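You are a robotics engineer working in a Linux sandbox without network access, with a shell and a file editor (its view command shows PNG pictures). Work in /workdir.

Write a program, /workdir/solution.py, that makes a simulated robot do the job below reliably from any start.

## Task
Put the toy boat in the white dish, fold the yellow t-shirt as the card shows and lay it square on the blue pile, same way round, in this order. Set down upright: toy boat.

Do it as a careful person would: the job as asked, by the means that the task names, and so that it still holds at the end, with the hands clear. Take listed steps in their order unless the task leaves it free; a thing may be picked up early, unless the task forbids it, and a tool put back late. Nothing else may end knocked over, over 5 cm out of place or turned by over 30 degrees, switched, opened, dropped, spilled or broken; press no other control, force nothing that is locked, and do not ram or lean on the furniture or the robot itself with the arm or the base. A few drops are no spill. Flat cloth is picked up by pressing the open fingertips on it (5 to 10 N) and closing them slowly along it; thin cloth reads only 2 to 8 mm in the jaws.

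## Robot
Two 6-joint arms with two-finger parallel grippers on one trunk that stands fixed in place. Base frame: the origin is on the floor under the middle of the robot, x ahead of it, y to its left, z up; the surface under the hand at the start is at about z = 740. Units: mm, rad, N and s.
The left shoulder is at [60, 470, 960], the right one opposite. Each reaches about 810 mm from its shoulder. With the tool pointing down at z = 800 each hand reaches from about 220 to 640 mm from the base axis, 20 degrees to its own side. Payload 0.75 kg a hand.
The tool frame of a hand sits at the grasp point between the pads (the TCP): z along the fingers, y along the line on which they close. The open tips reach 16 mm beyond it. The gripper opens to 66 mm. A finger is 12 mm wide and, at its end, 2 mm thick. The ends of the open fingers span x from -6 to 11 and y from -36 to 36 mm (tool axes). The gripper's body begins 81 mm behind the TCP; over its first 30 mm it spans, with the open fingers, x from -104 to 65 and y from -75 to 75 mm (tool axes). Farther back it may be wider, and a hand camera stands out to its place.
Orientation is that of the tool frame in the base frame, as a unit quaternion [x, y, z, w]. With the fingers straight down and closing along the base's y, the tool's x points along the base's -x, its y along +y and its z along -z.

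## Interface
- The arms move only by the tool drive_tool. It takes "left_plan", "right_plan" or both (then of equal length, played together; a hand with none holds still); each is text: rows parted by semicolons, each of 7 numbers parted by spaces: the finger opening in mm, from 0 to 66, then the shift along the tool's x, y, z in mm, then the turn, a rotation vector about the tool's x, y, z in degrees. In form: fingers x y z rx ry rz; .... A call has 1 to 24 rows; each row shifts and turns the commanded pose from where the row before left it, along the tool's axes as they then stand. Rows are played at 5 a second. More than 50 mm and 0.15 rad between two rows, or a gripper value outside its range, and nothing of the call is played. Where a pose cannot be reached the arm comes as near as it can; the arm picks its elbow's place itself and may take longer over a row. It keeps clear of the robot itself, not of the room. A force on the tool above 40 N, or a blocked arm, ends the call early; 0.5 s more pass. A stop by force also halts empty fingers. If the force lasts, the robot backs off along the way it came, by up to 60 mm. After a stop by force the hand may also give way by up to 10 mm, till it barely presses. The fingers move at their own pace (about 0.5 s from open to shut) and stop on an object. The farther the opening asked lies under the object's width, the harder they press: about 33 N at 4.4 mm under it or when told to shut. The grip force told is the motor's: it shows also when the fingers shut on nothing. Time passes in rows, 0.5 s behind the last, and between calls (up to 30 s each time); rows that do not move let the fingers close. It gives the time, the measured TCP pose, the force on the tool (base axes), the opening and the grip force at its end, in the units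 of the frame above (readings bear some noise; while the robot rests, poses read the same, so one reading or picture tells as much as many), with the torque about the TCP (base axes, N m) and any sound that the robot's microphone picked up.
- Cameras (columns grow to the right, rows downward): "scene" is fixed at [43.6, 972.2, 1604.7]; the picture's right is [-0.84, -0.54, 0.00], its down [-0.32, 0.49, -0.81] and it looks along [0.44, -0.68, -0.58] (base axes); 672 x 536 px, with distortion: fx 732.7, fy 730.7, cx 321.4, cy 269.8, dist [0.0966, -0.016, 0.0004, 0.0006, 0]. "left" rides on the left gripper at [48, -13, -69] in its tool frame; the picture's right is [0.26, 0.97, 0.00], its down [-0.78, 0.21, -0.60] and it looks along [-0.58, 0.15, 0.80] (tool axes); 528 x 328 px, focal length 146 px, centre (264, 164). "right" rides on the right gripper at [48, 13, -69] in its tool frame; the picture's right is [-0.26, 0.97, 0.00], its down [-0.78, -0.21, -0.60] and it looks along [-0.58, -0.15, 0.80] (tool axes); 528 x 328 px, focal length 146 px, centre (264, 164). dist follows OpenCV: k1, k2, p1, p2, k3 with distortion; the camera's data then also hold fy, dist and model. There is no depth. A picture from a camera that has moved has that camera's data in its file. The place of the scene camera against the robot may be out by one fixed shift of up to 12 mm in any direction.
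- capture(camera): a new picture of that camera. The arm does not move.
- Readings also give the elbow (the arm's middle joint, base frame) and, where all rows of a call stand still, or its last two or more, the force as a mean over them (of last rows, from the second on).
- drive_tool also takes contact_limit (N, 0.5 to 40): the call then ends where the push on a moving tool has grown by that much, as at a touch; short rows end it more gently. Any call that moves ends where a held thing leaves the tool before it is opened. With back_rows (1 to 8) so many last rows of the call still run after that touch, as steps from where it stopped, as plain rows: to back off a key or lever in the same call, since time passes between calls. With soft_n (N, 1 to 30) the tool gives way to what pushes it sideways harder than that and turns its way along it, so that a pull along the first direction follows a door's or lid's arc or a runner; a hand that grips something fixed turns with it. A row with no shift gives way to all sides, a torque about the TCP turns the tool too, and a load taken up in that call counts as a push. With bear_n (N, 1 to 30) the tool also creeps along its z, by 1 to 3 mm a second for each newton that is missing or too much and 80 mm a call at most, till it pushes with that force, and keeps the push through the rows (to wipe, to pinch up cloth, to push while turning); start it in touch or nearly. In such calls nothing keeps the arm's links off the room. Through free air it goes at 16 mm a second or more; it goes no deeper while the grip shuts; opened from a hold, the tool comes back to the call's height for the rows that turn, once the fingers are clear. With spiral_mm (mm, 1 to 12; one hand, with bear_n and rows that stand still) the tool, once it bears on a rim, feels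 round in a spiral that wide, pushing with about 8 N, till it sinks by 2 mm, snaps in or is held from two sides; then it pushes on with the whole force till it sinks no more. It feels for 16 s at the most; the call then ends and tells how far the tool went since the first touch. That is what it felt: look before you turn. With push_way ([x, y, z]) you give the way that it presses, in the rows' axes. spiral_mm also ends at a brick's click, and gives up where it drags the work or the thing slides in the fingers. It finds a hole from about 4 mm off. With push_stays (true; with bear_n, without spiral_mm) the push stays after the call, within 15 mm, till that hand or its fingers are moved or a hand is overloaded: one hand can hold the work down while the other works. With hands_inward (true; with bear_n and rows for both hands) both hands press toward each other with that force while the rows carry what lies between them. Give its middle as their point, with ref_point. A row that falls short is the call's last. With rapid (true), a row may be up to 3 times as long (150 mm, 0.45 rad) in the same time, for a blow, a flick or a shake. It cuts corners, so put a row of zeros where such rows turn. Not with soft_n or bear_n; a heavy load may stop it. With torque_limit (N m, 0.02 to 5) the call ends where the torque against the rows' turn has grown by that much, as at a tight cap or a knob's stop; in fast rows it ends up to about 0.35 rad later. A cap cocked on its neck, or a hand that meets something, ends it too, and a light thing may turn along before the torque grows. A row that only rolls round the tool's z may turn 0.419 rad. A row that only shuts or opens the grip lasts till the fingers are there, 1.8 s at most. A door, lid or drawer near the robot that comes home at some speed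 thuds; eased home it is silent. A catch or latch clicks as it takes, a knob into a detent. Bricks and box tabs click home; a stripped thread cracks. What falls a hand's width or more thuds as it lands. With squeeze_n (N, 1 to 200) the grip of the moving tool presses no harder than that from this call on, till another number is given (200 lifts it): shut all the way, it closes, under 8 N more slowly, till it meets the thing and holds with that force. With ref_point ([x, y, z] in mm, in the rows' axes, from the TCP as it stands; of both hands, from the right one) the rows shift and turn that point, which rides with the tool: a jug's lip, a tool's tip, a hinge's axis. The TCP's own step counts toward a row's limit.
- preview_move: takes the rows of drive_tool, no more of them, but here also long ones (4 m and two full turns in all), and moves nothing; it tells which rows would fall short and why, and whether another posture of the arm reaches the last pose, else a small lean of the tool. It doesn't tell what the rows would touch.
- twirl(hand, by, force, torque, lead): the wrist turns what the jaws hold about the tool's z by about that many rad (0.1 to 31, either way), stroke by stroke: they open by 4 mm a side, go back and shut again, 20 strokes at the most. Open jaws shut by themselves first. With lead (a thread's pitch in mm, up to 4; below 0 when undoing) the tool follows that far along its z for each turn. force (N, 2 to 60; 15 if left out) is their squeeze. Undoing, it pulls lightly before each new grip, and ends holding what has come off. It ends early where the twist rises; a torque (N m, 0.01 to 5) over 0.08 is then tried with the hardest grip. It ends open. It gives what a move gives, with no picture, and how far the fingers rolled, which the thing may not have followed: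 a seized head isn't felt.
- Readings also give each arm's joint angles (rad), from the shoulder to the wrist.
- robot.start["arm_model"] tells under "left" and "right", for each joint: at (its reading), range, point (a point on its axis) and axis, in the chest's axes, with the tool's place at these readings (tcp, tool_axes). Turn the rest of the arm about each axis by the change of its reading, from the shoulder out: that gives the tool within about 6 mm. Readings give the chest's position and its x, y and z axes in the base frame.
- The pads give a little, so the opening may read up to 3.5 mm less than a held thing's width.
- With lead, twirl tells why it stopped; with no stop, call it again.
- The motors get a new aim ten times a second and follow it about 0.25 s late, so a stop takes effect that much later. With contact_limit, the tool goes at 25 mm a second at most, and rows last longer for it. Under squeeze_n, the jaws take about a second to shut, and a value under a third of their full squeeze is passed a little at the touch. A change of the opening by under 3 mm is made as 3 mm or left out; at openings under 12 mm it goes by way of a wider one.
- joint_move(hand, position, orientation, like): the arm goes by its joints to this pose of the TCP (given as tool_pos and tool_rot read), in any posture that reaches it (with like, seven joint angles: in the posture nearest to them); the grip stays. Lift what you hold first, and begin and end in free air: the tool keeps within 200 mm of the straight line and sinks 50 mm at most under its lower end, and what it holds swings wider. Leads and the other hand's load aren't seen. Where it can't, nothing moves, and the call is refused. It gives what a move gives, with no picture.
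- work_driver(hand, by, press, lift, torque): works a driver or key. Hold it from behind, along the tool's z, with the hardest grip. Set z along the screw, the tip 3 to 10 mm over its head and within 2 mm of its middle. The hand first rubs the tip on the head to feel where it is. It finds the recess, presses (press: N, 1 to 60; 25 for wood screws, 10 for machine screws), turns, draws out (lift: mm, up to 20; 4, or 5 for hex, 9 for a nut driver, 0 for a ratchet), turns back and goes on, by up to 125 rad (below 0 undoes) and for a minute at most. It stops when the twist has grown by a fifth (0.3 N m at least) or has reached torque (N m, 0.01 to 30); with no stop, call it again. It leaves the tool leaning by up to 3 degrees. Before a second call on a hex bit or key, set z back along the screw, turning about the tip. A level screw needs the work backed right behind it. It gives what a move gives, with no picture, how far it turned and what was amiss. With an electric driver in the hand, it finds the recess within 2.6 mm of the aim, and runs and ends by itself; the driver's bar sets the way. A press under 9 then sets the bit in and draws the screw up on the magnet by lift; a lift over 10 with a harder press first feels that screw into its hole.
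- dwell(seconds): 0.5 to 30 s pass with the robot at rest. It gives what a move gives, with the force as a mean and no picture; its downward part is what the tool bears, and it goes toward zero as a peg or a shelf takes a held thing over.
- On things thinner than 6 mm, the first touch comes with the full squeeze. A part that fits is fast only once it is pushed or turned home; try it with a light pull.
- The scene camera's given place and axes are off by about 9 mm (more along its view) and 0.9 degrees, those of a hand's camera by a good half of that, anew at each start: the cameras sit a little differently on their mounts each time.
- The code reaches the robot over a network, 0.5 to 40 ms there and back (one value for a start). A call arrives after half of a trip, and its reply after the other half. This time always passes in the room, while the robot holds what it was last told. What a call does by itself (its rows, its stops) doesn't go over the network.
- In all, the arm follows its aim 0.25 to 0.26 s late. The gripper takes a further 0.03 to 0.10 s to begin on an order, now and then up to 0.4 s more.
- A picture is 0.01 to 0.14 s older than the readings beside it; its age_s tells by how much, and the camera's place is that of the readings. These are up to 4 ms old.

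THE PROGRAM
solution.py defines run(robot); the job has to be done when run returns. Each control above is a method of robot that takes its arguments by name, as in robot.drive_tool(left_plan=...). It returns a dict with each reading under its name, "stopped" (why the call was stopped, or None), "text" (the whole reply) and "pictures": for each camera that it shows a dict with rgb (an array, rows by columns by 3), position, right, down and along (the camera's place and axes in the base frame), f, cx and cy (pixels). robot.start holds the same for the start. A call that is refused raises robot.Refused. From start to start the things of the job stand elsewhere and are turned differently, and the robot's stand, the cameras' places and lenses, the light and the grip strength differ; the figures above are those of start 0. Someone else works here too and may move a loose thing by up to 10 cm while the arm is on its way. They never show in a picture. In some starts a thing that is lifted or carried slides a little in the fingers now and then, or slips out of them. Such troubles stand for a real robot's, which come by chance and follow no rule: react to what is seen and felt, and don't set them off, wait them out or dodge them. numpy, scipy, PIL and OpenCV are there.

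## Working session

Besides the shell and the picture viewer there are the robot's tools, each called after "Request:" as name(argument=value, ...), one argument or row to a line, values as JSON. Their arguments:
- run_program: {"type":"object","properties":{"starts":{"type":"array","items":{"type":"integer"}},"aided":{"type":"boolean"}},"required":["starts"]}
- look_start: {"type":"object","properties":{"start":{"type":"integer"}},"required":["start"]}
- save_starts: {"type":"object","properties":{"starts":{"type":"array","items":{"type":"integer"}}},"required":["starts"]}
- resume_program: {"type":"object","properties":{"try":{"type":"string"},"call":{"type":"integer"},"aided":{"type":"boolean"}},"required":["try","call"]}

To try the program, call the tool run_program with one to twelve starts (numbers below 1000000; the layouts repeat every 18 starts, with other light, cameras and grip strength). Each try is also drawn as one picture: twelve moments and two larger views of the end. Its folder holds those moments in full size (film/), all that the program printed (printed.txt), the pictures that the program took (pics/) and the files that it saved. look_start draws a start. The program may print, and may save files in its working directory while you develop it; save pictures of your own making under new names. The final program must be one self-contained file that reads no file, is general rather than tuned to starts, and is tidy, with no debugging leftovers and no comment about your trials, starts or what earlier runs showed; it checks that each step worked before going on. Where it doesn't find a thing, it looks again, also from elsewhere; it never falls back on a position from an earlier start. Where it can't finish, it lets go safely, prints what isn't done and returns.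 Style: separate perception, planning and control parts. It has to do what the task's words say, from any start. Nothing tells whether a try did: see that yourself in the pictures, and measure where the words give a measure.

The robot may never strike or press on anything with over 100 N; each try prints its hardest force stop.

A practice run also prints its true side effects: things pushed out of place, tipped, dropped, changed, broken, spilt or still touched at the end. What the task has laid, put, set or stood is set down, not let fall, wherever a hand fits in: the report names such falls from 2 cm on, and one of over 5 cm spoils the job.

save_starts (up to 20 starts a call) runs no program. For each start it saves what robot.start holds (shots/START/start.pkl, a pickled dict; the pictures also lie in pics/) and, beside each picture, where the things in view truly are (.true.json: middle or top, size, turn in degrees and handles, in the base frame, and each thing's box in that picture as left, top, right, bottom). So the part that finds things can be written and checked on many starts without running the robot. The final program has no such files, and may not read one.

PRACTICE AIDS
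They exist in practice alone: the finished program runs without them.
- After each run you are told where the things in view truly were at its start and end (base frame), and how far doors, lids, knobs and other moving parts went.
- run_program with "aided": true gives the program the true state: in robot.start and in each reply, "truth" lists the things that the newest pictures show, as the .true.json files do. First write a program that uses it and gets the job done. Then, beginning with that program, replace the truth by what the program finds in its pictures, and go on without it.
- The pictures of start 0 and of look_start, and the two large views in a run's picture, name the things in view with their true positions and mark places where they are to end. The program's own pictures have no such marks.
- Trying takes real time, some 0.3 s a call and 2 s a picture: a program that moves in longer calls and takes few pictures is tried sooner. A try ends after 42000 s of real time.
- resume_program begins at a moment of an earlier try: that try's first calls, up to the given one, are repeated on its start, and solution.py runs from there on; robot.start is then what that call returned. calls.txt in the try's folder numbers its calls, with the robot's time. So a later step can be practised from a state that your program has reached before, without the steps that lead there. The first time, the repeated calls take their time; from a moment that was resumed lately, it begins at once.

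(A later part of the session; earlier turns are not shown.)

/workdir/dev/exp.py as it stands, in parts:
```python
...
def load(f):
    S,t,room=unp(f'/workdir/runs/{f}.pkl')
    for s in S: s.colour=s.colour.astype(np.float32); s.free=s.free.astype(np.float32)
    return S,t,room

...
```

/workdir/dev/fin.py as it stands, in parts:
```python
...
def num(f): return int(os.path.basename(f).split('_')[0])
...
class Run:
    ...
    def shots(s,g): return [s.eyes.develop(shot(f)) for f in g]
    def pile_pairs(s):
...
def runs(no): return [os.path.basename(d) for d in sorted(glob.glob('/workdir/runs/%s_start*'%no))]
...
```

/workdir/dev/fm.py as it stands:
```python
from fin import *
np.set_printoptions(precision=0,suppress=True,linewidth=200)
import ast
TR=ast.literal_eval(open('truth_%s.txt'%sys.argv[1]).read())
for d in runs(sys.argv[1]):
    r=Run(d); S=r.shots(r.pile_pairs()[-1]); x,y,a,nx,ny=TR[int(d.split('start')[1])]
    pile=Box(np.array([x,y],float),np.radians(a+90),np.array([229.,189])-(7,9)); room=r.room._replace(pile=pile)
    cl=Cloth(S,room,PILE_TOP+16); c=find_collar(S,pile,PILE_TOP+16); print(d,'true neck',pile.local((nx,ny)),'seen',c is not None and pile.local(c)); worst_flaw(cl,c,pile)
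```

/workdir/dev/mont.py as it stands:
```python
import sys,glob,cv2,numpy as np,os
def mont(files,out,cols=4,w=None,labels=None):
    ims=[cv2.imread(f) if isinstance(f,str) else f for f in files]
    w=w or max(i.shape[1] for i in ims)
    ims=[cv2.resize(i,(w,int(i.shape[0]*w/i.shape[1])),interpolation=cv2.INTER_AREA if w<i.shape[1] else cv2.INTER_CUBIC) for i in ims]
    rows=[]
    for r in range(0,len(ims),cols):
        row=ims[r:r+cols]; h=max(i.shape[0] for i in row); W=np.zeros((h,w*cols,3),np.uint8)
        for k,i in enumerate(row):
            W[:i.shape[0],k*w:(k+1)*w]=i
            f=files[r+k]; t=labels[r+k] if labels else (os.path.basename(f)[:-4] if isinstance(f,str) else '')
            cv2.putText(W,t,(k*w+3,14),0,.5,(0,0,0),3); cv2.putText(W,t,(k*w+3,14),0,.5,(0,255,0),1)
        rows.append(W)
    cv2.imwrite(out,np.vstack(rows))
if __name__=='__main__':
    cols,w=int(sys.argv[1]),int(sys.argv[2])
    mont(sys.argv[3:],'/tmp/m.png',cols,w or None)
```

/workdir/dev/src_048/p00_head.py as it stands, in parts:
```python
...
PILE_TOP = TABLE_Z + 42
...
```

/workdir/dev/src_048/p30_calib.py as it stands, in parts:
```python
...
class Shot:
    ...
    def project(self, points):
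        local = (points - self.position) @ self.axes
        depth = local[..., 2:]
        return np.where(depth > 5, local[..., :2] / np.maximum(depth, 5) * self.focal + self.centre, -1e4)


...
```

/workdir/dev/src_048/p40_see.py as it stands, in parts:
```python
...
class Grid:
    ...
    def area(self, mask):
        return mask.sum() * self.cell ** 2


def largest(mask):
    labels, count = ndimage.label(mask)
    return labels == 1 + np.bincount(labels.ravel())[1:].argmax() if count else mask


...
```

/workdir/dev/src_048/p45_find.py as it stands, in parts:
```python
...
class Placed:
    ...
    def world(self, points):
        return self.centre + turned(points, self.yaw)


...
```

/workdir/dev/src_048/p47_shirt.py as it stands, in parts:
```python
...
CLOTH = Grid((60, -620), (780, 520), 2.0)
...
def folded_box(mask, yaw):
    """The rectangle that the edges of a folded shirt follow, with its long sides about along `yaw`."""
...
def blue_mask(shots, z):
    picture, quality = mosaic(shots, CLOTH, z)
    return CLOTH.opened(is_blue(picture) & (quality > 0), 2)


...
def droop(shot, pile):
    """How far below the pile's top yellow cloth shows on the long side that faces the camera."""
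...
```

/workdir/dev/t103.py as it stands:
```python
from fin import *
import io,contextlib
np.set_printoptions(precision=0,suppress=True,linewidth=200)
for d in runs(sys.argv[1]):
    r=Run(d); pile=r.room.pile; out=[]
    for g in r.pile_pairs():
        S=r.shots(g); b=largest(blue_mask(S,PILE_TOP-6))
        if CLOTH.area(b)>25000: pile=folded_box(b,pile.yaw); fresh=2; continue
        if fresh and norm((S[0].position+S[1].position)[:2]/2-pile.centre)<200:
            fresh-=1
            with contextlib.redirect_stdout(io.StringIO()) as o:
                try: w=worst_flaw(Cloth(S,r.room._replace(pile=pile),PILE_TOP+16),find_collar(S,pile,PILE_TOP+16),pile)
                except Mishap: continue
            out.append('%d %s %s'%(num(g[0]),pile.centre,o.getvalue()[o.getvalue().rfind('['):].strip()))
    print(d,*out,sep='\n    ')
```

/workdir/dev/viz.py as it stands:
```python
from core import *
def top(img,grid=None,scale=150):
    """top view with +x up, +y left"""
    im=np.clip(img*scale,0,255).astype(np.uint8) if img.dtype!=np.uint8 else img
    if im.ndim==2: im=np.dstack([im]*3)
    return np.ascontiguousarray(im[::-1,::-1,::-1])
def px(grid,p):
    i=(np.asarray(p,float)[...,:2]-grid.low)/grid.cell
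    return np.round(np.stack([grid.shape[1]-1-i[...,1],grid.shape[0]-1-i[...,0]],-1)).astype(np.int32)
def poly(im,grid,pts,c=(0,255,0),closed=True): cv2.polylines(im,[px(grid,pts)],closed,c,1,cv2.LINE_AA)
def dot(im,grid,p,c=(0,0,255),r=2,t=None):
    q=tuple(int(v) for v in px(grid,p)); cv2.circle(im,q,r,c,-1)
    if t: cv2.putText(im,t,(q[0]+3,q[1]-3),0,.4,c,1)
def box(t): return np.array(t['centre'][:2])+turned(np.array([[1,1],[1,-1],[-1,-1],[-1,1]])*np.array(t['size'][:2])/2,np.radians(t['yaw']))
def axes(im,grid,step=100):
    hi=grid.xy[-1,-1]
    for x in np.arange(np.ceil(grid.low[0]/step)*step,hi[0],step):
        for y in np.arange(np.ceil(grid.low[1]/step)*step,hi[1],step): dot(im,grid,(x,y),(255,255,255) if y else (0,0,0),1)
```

```bash
cd /workdir/dev; echo '{242:(392,402,-98,511,377),243:(348,307,-87,466,315),244:(356,294,-83,460,295),245:(354,305,-88,459,320),246:(313,236,-85,415,228),247:(341,278,-95,455,260),248:(376,175,-87,479,184),249:(363,342,-103,481,318),250:(339,277,-81,443,300),251:(347,303,-81,458,328),252:(357,271,-75,478,285),253:(339,293,-92,445,287)}' > truth_048.txt; time python3 fin.py end 048; python3 fm.py 048; python3 t103.py 048
```

```text
048_start242 true neck [121.  -8.] seen [111.  -5.]
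  size [-9. 20.] edges [13.  0.  6. -9.] sides -2.7411368 25.561598 neck [104.  -2.] [ 79. 102.  35. 111.  33.]
048_start243 true neck [118.   2.] seen [86.  4.]
  size [-13.  -6.] edges [-2. -9. -4. -5.] sides -8.0574465 1.0078648 neck [85.  6.] [53. 34. 22. 32. 10.]
048_start244 true neck [103. -12.] seen [68.  1.]
  size [3. 5.] edges [  3. -19.   2.  22.] sides -5.0688744 6.912575 neck [85. -5.] [21. 88. 41. 37.  4.]
048_start245 true neck [105.  11.] seen [77.  9.]
  size [ -9. -15.] edges [ -8. -14.  -7.   5.] sides -13.2134905 -6.2797856 neck [84.  6.] [62. 55. 24. 25. 37.]
048_start246 true neck [101. -17.] seen [ 71. -10.]
  size [ -8. -12.] edges [-10. -18.  -2.   9.] sides -15.977218 0.49833363 neck [82. -3.] [49. 70. 27. 47. 25.]
048_start247 true neck [115.  -8.] seen [95. -3.]
  size [-4. -3.] edges [ 5. -4. -9.  0.] sides -12.125503 7.2587476 neck [94. -9.] [17. 35.  5. 45. 40.]
048_start248 true neck [103.   4.] seen [70.  7.]
  size [-6. -1.] edges [ -4. -20.   3.  13.] sides -10.025443 6.811932 neck [83. 16.] [24. 79. 37. 46. 45.]
048_start249 true neck [120.   3.] seen [102.  -1.]
  size [-18.   8.] edges [  6. -10.   2.  -8.] sides -6.565146 5.2765427 neck [100.   1.] [72. 39. 21. 47.  9.]
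048_start250 true neck [106.   6.] seen [78.  8.]
  size [-13.  -5.] edges [ 11. -13. -16.   0.] sides -22.058556 11.662903 neck [82. -2.] [52. 64. 25. 33. 20.]
048_start251 true neck [114.   7.] seen [91.  2.]
  size [ -7. -11.] edges [-5. -5. -6. -3.] sides -14.457318 -1.7847058 neck [89. -2.] [44. 35. 27. 54.  6.]
048_start252 true neck [121. -18.] seen [100. -18.]
  size [-6. -8.] edges [ -7. -10.  -1.   3.] sides -10.886029 1.4584857 neck [104. -10.] [32. 38. 26. 35. 57.]
048_start253 true neck [106.  -2.] seen [79. -5.]
  size [-2. -4.] edges [ -2. -15.  -2.  13.] sides -5.7622056 0.30277708 neck [90. -3.] [15. 61. 14. 35. 20.]
048_start242
    378 [370. 255.] [66. 69. 73. 28. 86.]
    406 [370. 255.] [88. 73. 71. 53. 32.]
    656 [374. 238.] [59. 49. 25. 51. 30.]
    680 [374. 238.] [ 85. 718.  27. 110.  inf]
048_start243
    265 [342. 235.] [25. 37. 61. 27. 50.]
    304 [342. 235.] [25. 48. 29. 40.  3.]
048_start244
    273 [355. 206.] [54. 81. 22. 58.  3.]
    283 [355. 206.] [53. 84. 21. 57. 13.]
    596 [360. 192.] [39. 62. 28. 36. 30.]
    619 [360. 192.] [ 31. 424.  32.  37.  43.]
048_start245
    292 [337. 242.] [50. 70. 62. 47. 63.]
    329 [337. 242.] [37. 34. 83. 37. 19.]
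    600 [353. 218.] [46. 30. 22. 29. 17.]
    624 [353. 218.] [ 49. 371.  30.  25.  20.]
048_start246
    282 [306. 234.] [47. 36. 27. 47. 22.]
048_start247
    278 [345. 265.] [35. 41. 23. 66. 20.]
    289 [345. 265.] [35. 41. 23. 68. 20.]
    520 [338. 251.] [10. 24. 23. 47. 68.]
    547 [338. 251.] [12. 20. 12. 41. 47.]
048_start248
    299 [369. 171.] [82. 62. 27. 60. 90.]
    328 [369. 171.] [57. 60. 41. 55. 43.]
    548 [370. 171.] [12. 44. 22. 43. 92.]
    575 [370. 171.] [11. 45. 30. 46. 63.]
048_start249
    269 [338. 281.] [ 5. 30. 19. 86. 24.]
    279 [338. 281.] [ 4. 30. 20. 89. 24.]
    798 [344. 281.] [60. 77. 93. 50. 20.]
    808 [344. 281.] [59. 76. 95. 50. 37.]
    1118 [349. 271.] [42. 46. 61. 24. 75.]
    1145 [349. 271.] [42. 28. 21. 35. 20.]
048_start250
    290 [344. 213.] [ 30.  29.  42.  41. 105.]
    328 [344. 213.] [32. 51. 27. 31. 38.]
048_start251
    289 [363. 188.] [38. 35. 16. 53. 13.]
    313 [363. 188.] [ 39. 445.  60.  52.  17.]
048_start252
    275 [375. 158.] [26. 39. 35. 36. 46.]
    299 [375. 158.] [ 25. 430.  12.  35.  44.]
048_start253
    275 [332. 253.] [15. 33. 24. 34. 26.]
    300 [332. 253.] [ 11. 162.  17.  34.   4.]
real	0m59.361s
user	1m22.102s
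sys	0m1.026s
```

View /tmp/m.png

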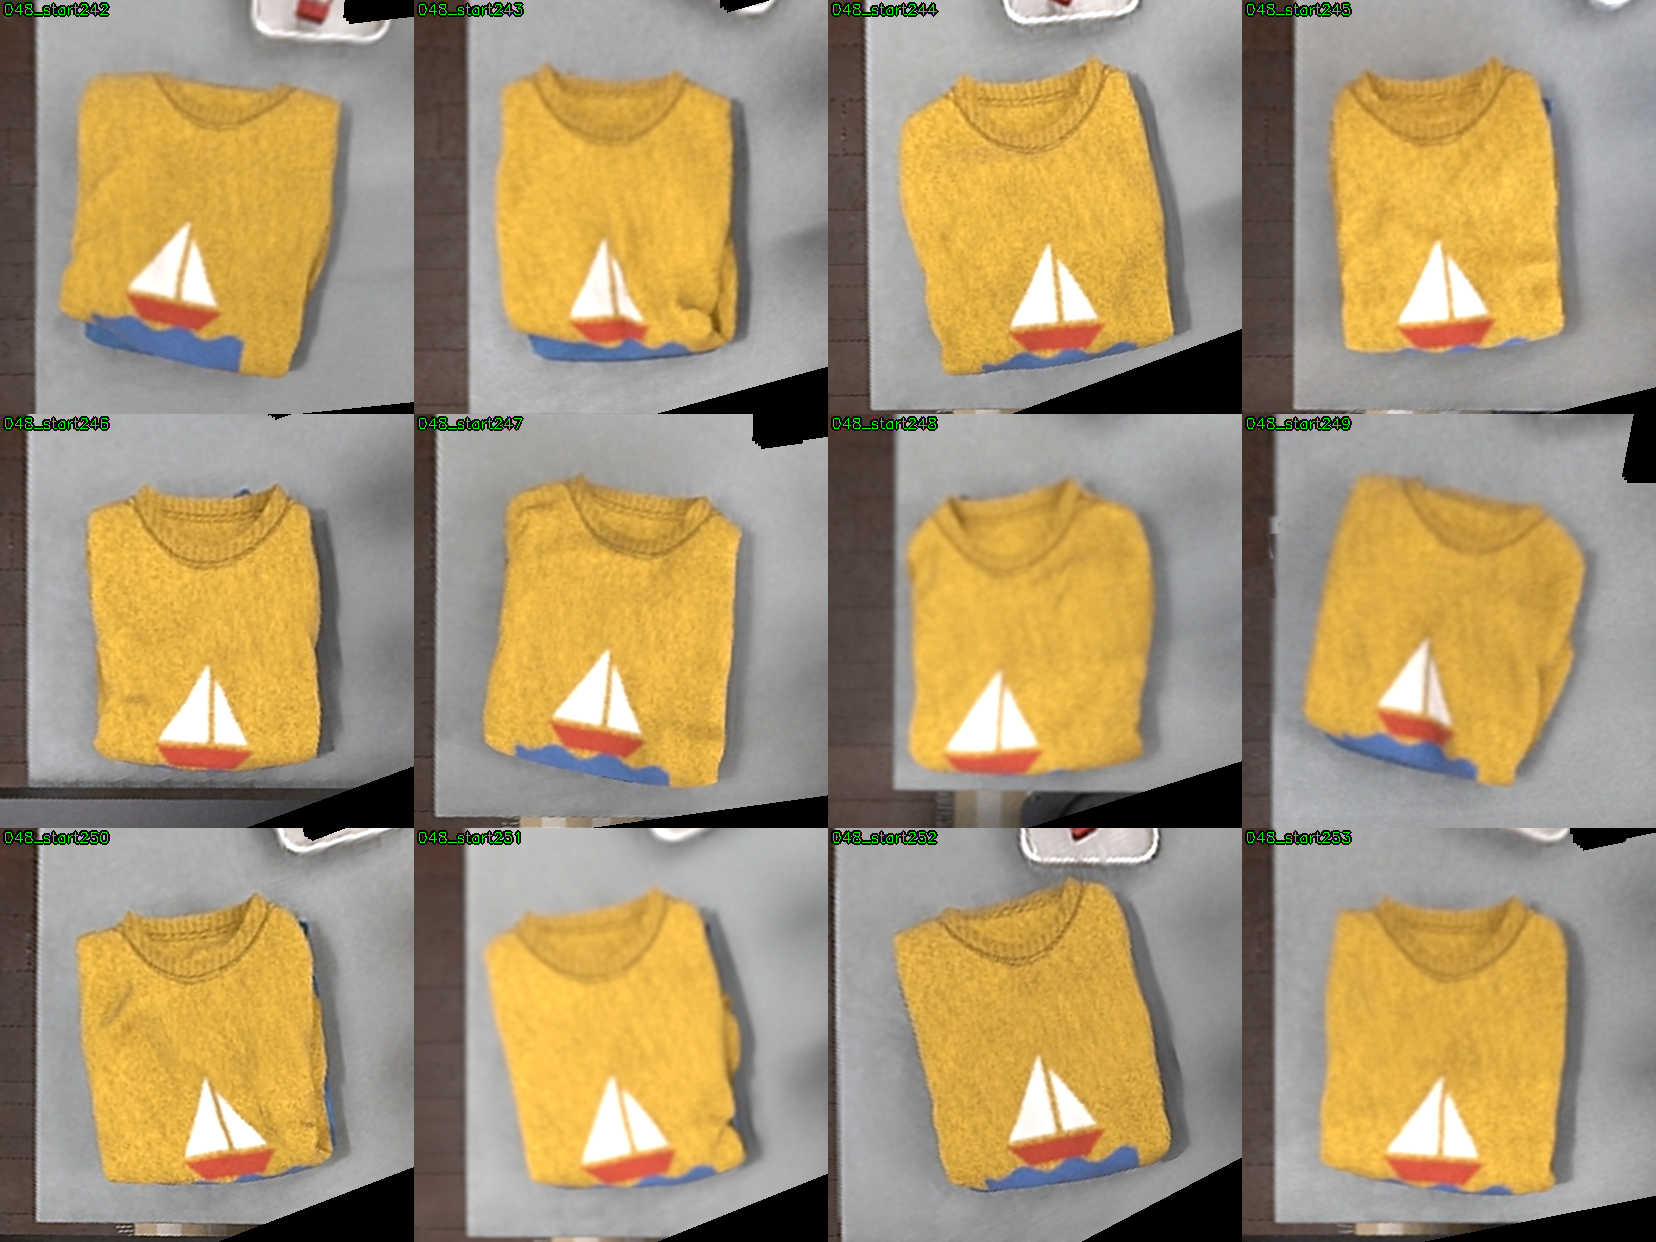

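```bash
cd /workdir/dev; python3 fin.py pile 048_start242 048_start243; cp /tmp/m.png /tmp/a.png; cat > t106.py <<'E'
from fin import *
ims=[];L=[]
for d in runs(sys.argv[1]):
    r=Run(d); pile=r.room.pile; P={}
    for g in r.pile_pairs():
        b=largest(blue_mask(r.shots(g),PILE_TOP-6))
        if CLOTH.area(b)>25000: pile=folded_box(b,pile.yaw); P[num(g[0])]=pile
    for f in r.F[20:]:
        j=json.load(open(f))
        if j['position'][2]<905 and j['along'][2]>-0.25 and num(f)>200:
            s,=r.shots([f]); p=P[max(k for k in P if k<num(f))]; side=1 if 'left' in f else -1
            u,z=np.meshgrid(np.arange(-145,145,.9),np.arange(55,-55,-.9))
            Q=np.dstack([p.world(np.dstack([u,np.full_like(u,side*94.)])),PILE_TOP+z])
            im=cv2.remap(s.colour[...,::-1].copy(),s.project(Q).astype(np.float32),None,cv2.INTER_CUBIC); im=np.clip(im*190,0,255).astype(np.uint8); im[61,::4]=(0,0,255)
            ims.append(im); L.append('%s %d %s %d'%(d[-3:],num(f),s.hand[0],droop(s,p)))
mont(ims,'/tmp/m.png',6,None,L); print(L)
E
python3 t106.py 048
```

```text
['242 410 l 15', '242 413 r 1', '242 660 l 11', '242 663 r 12', '243 308 l 0', '243 311 r 0', '244 277 l 5', '244 280 r 0', '244 600 l 7', '244 603 r 0', '245 334 l 7', '245 337 r 0', '245 604 l 0', '245 608 r 0', '246 286 l 0', '246 290 r 0', '247 283 l 20', '247 286 r 0', '247 551 l 2', '247 554 r 0', '248 332 l 42', '248 335 r 9', '248 579 l 1', '248 582 r 0', '249 273 l 0', '249 276 r 1', '249 802 l 1', '249 805 r 29', '249 1149 l 8', '249 1152 r 2', '250 332 l 8', '250 336 r 0', '251 293 l 0', '251 296 r 0', '252 279 l 0', '252 282 r 1', '253 280 l 0', '253 283 r 0']
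```

View /tmp/a.png

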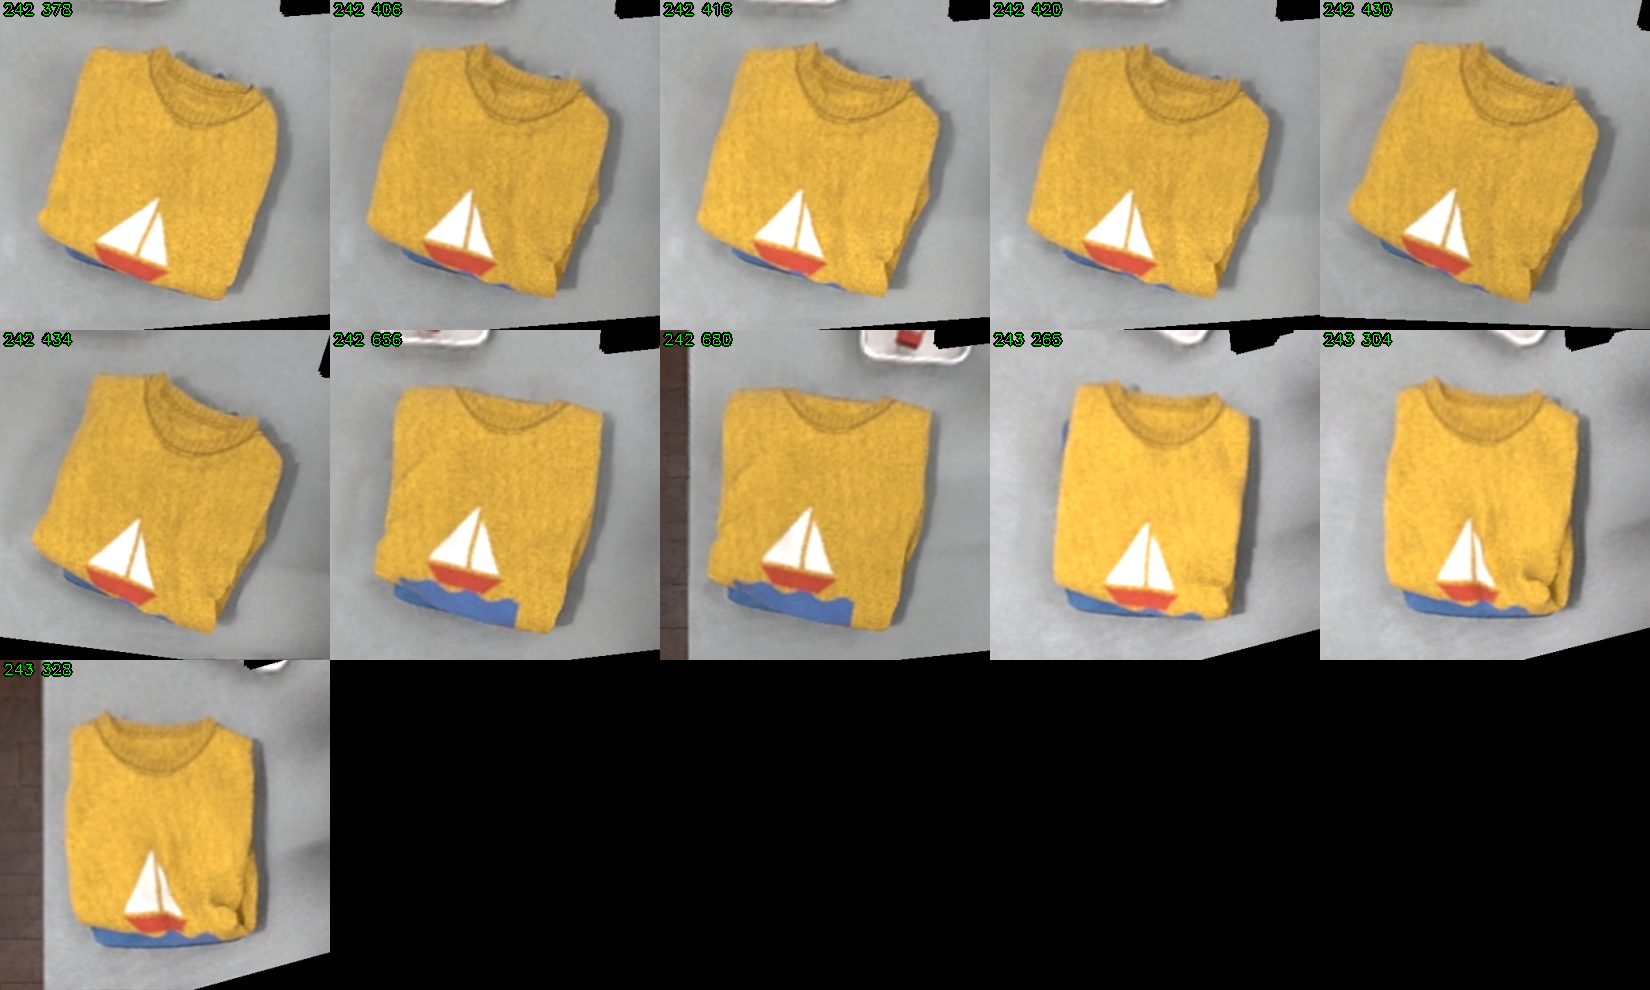

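View /tmp/m.png

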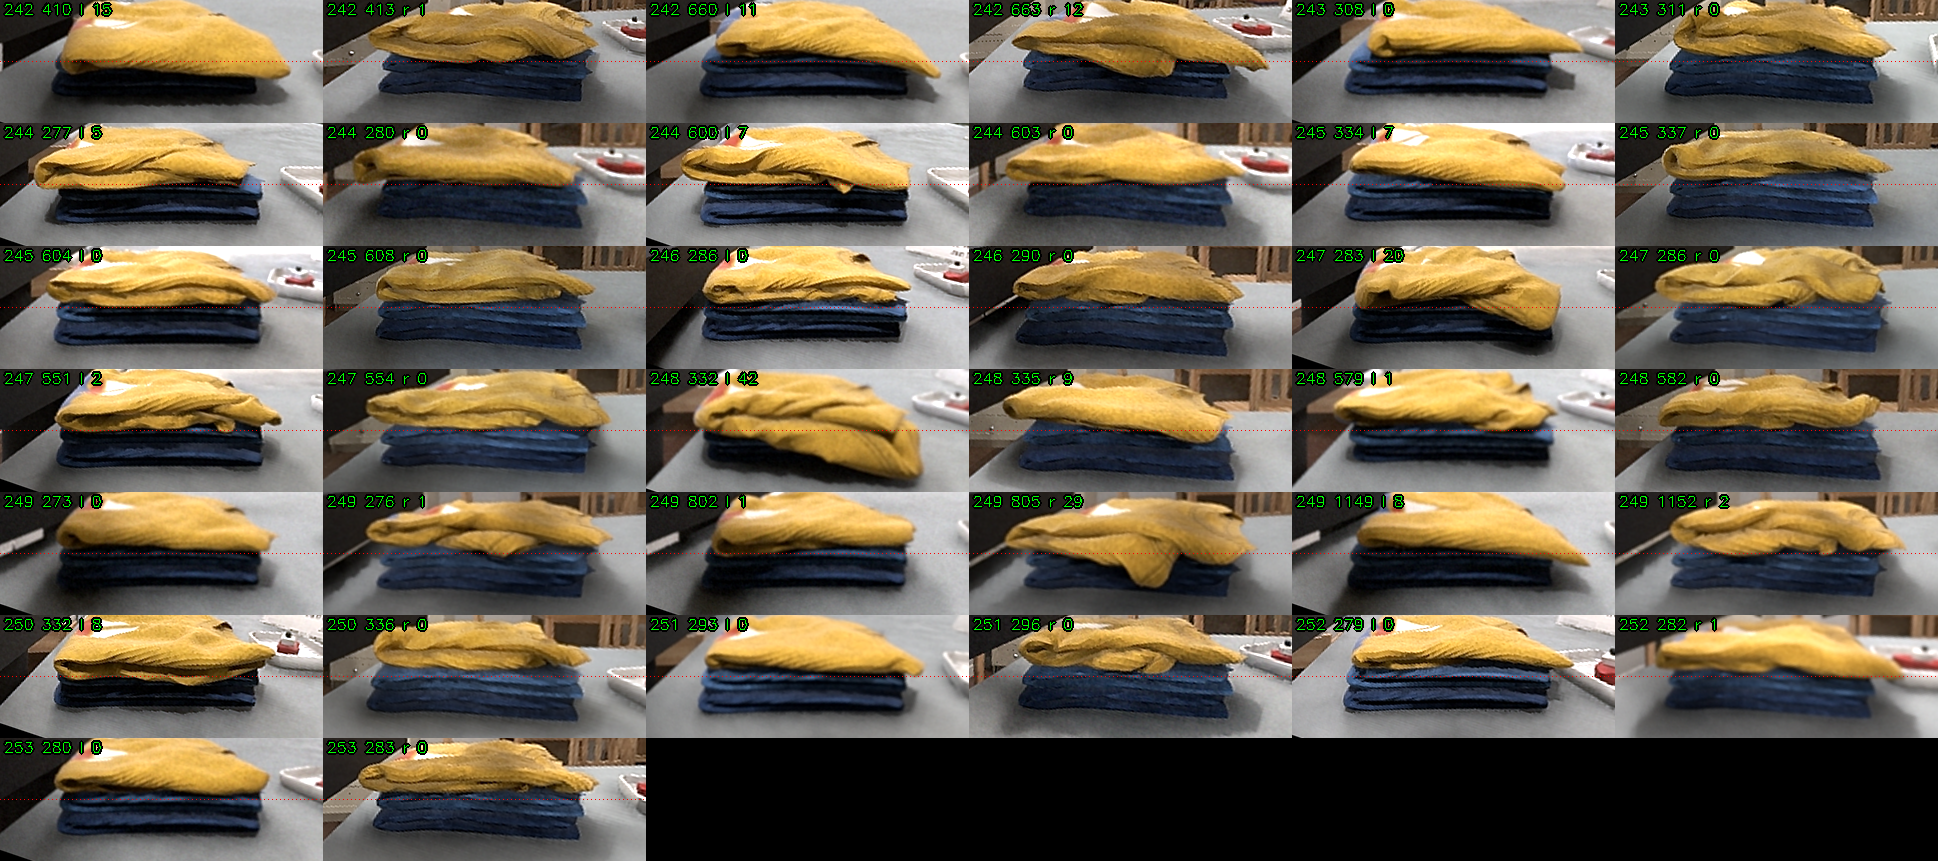

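```bash
cd /workdir/dev; python3 fin.py table 048_start242 60 380; cp /tmp/m.png /tmp/a.png; python3 fin.py table 048_start249 280 800; cmp ../solution.py final_048.py && cmp ../solution.py ../runs/048_start253/solution.py && echo "solution.py is the tested file"; grep -n "#" ../solution.py | grep -v "=====" | cut -c1-150; grep -n "print(" ../solution.py
```

```text
solution.py is the tested file
35:# Geometry and kinematics
186:# Corners of boxes in the tool's axes: round the gripper's body, its fingers, their tips, its camera and the wrist.
191:# More closely, the body is a cross of the fingers' rail and a bracket.
261:# Control
417:# Perception: cameras and their calibration
528:# Perception: views from above
647:# Perception: the things on the table
860:# Perception: the yellow shirt
862:# The shirt's frame has its origin between the collar's tips; u runs to the hem, v to the left.
1080:# Planning: poses of the hands
1198:# Planning: the boat
1328:# Planning: where the shirt is laid
1615:# The job: looking round
1618:# x, distance to the hand's own side, z, then yaw, lean and its azimuth in degrees inward
1703:# The job: the boat
1830:# The job: handling cloth
2002:# The job: spreading the shirt out
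2141:# The job: folding the shirt
2277:# The job: onto the pile
2459:# The whole job
1792:            print("The dish has been moved.")
1824:                print("Trying again:", mishap)
2130:                print("Looking at the shirt again:", mishap)
2452:                print("Trying again:", mishap)
2484:            print("Folding the shirt again:", flaw)
2501:        print("Done.")
2503:        print(f"Not done: {undone} ({trouble}).")
```

View /tmp/a.png

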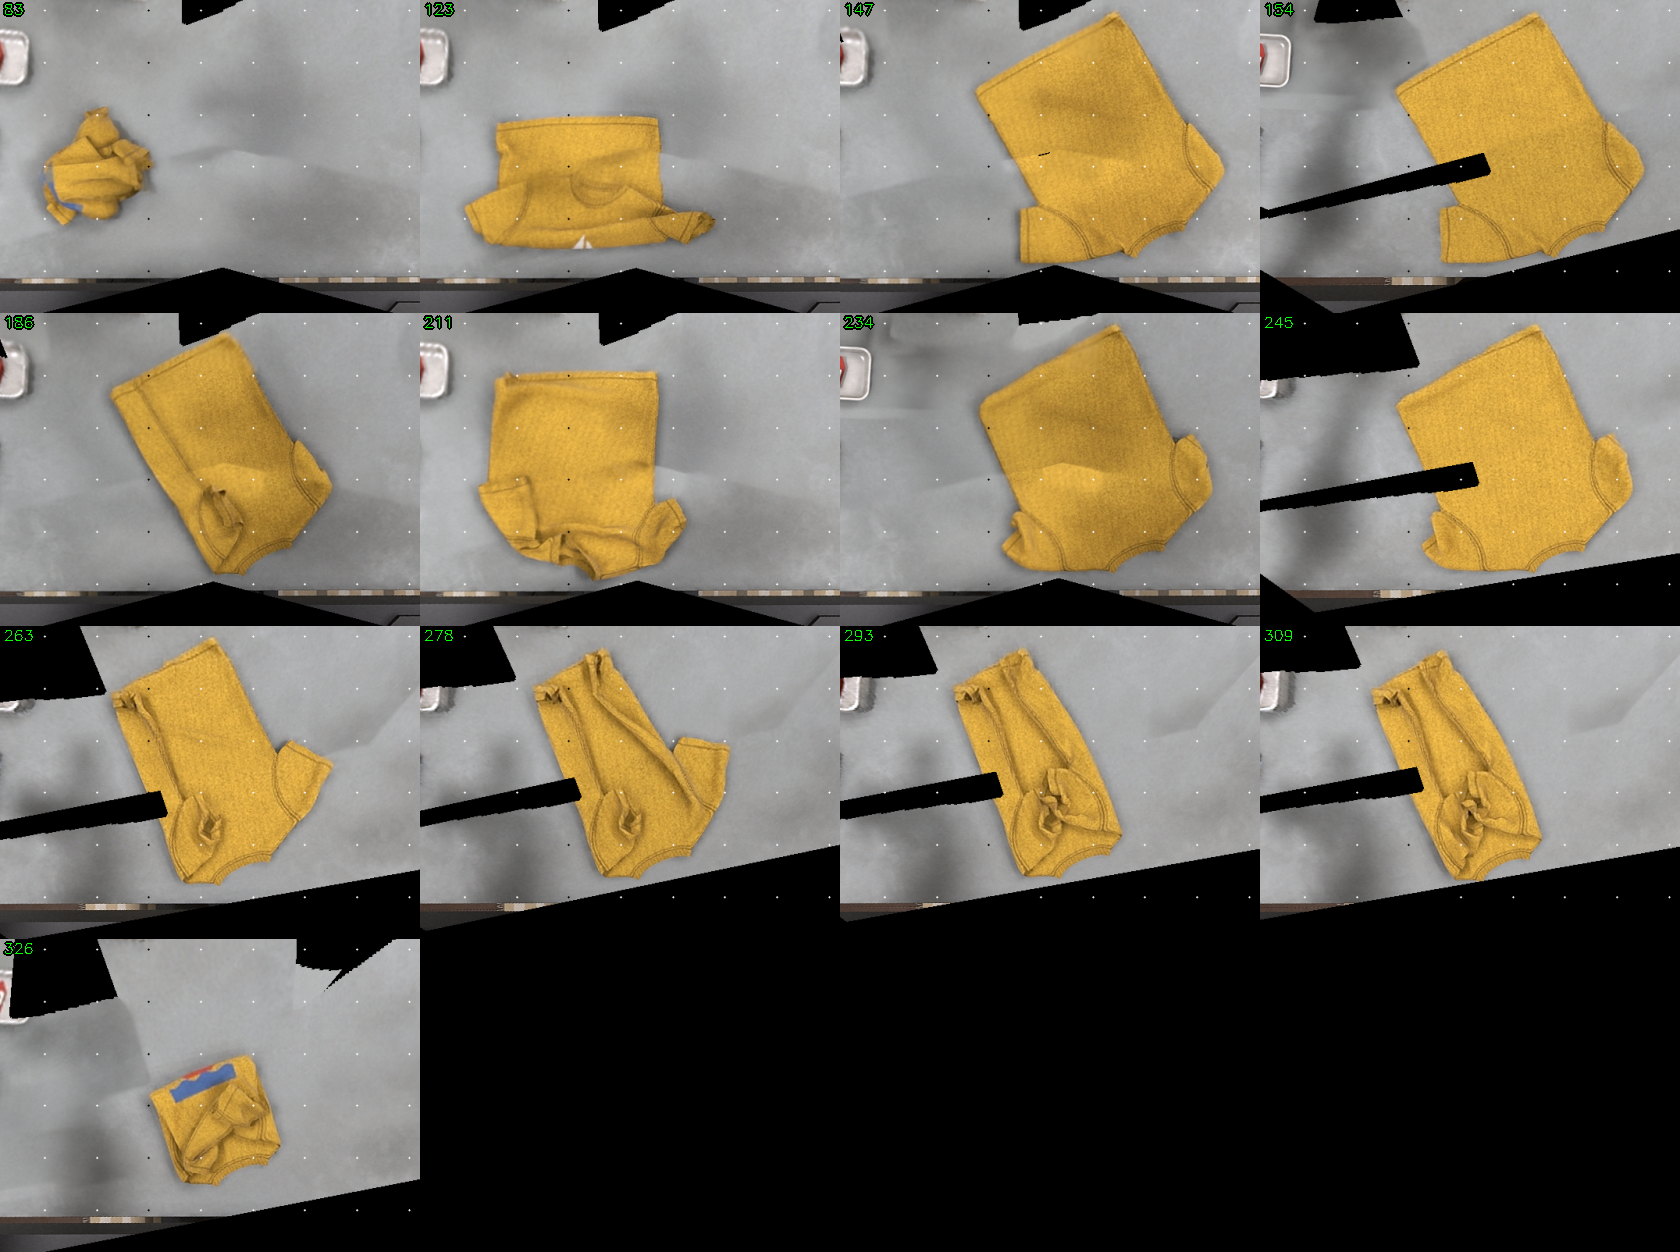

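View /tmp/m.png

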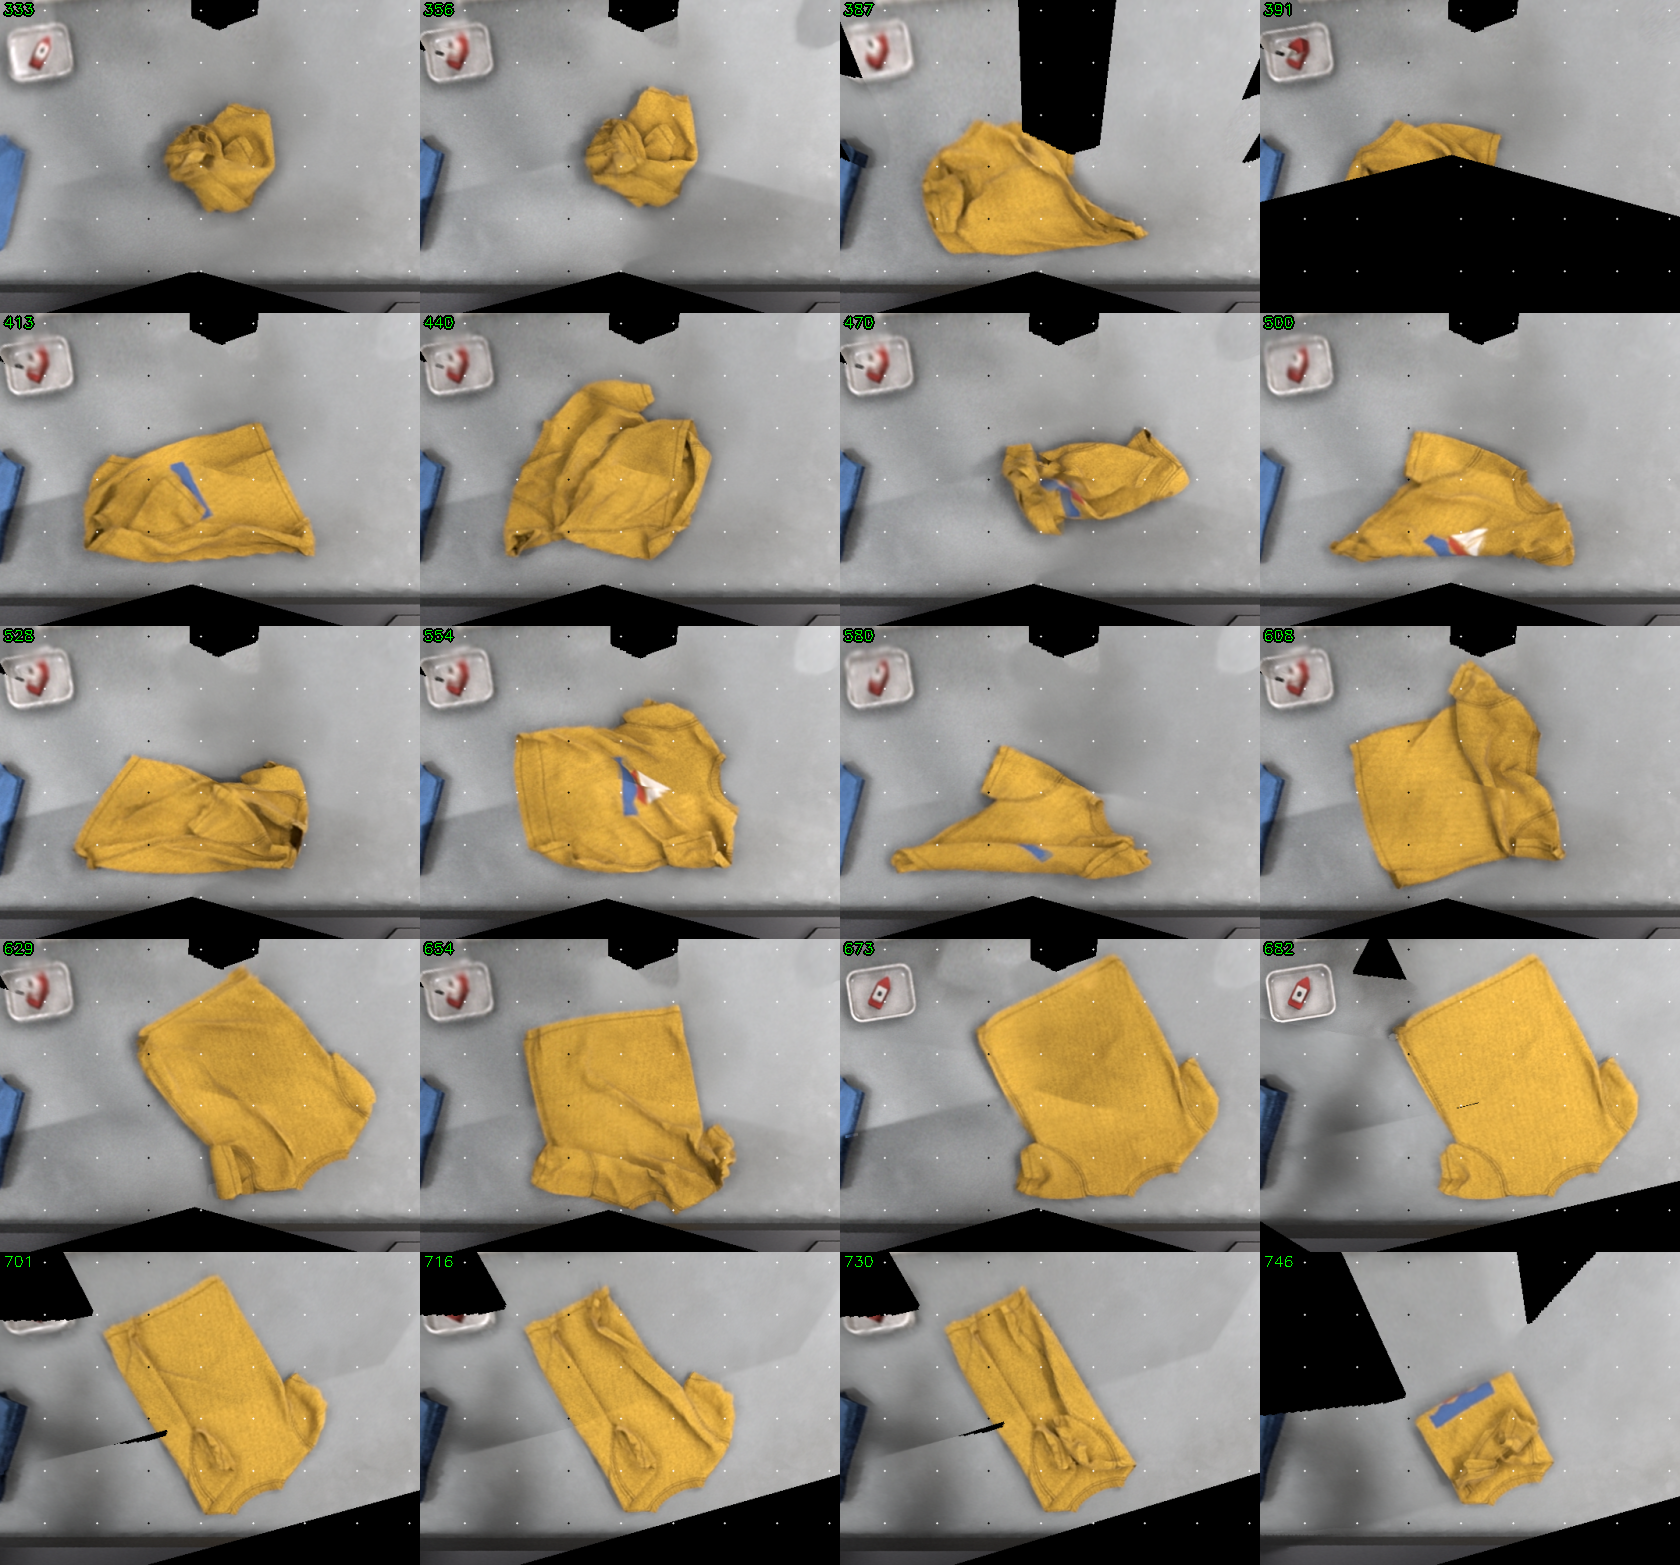

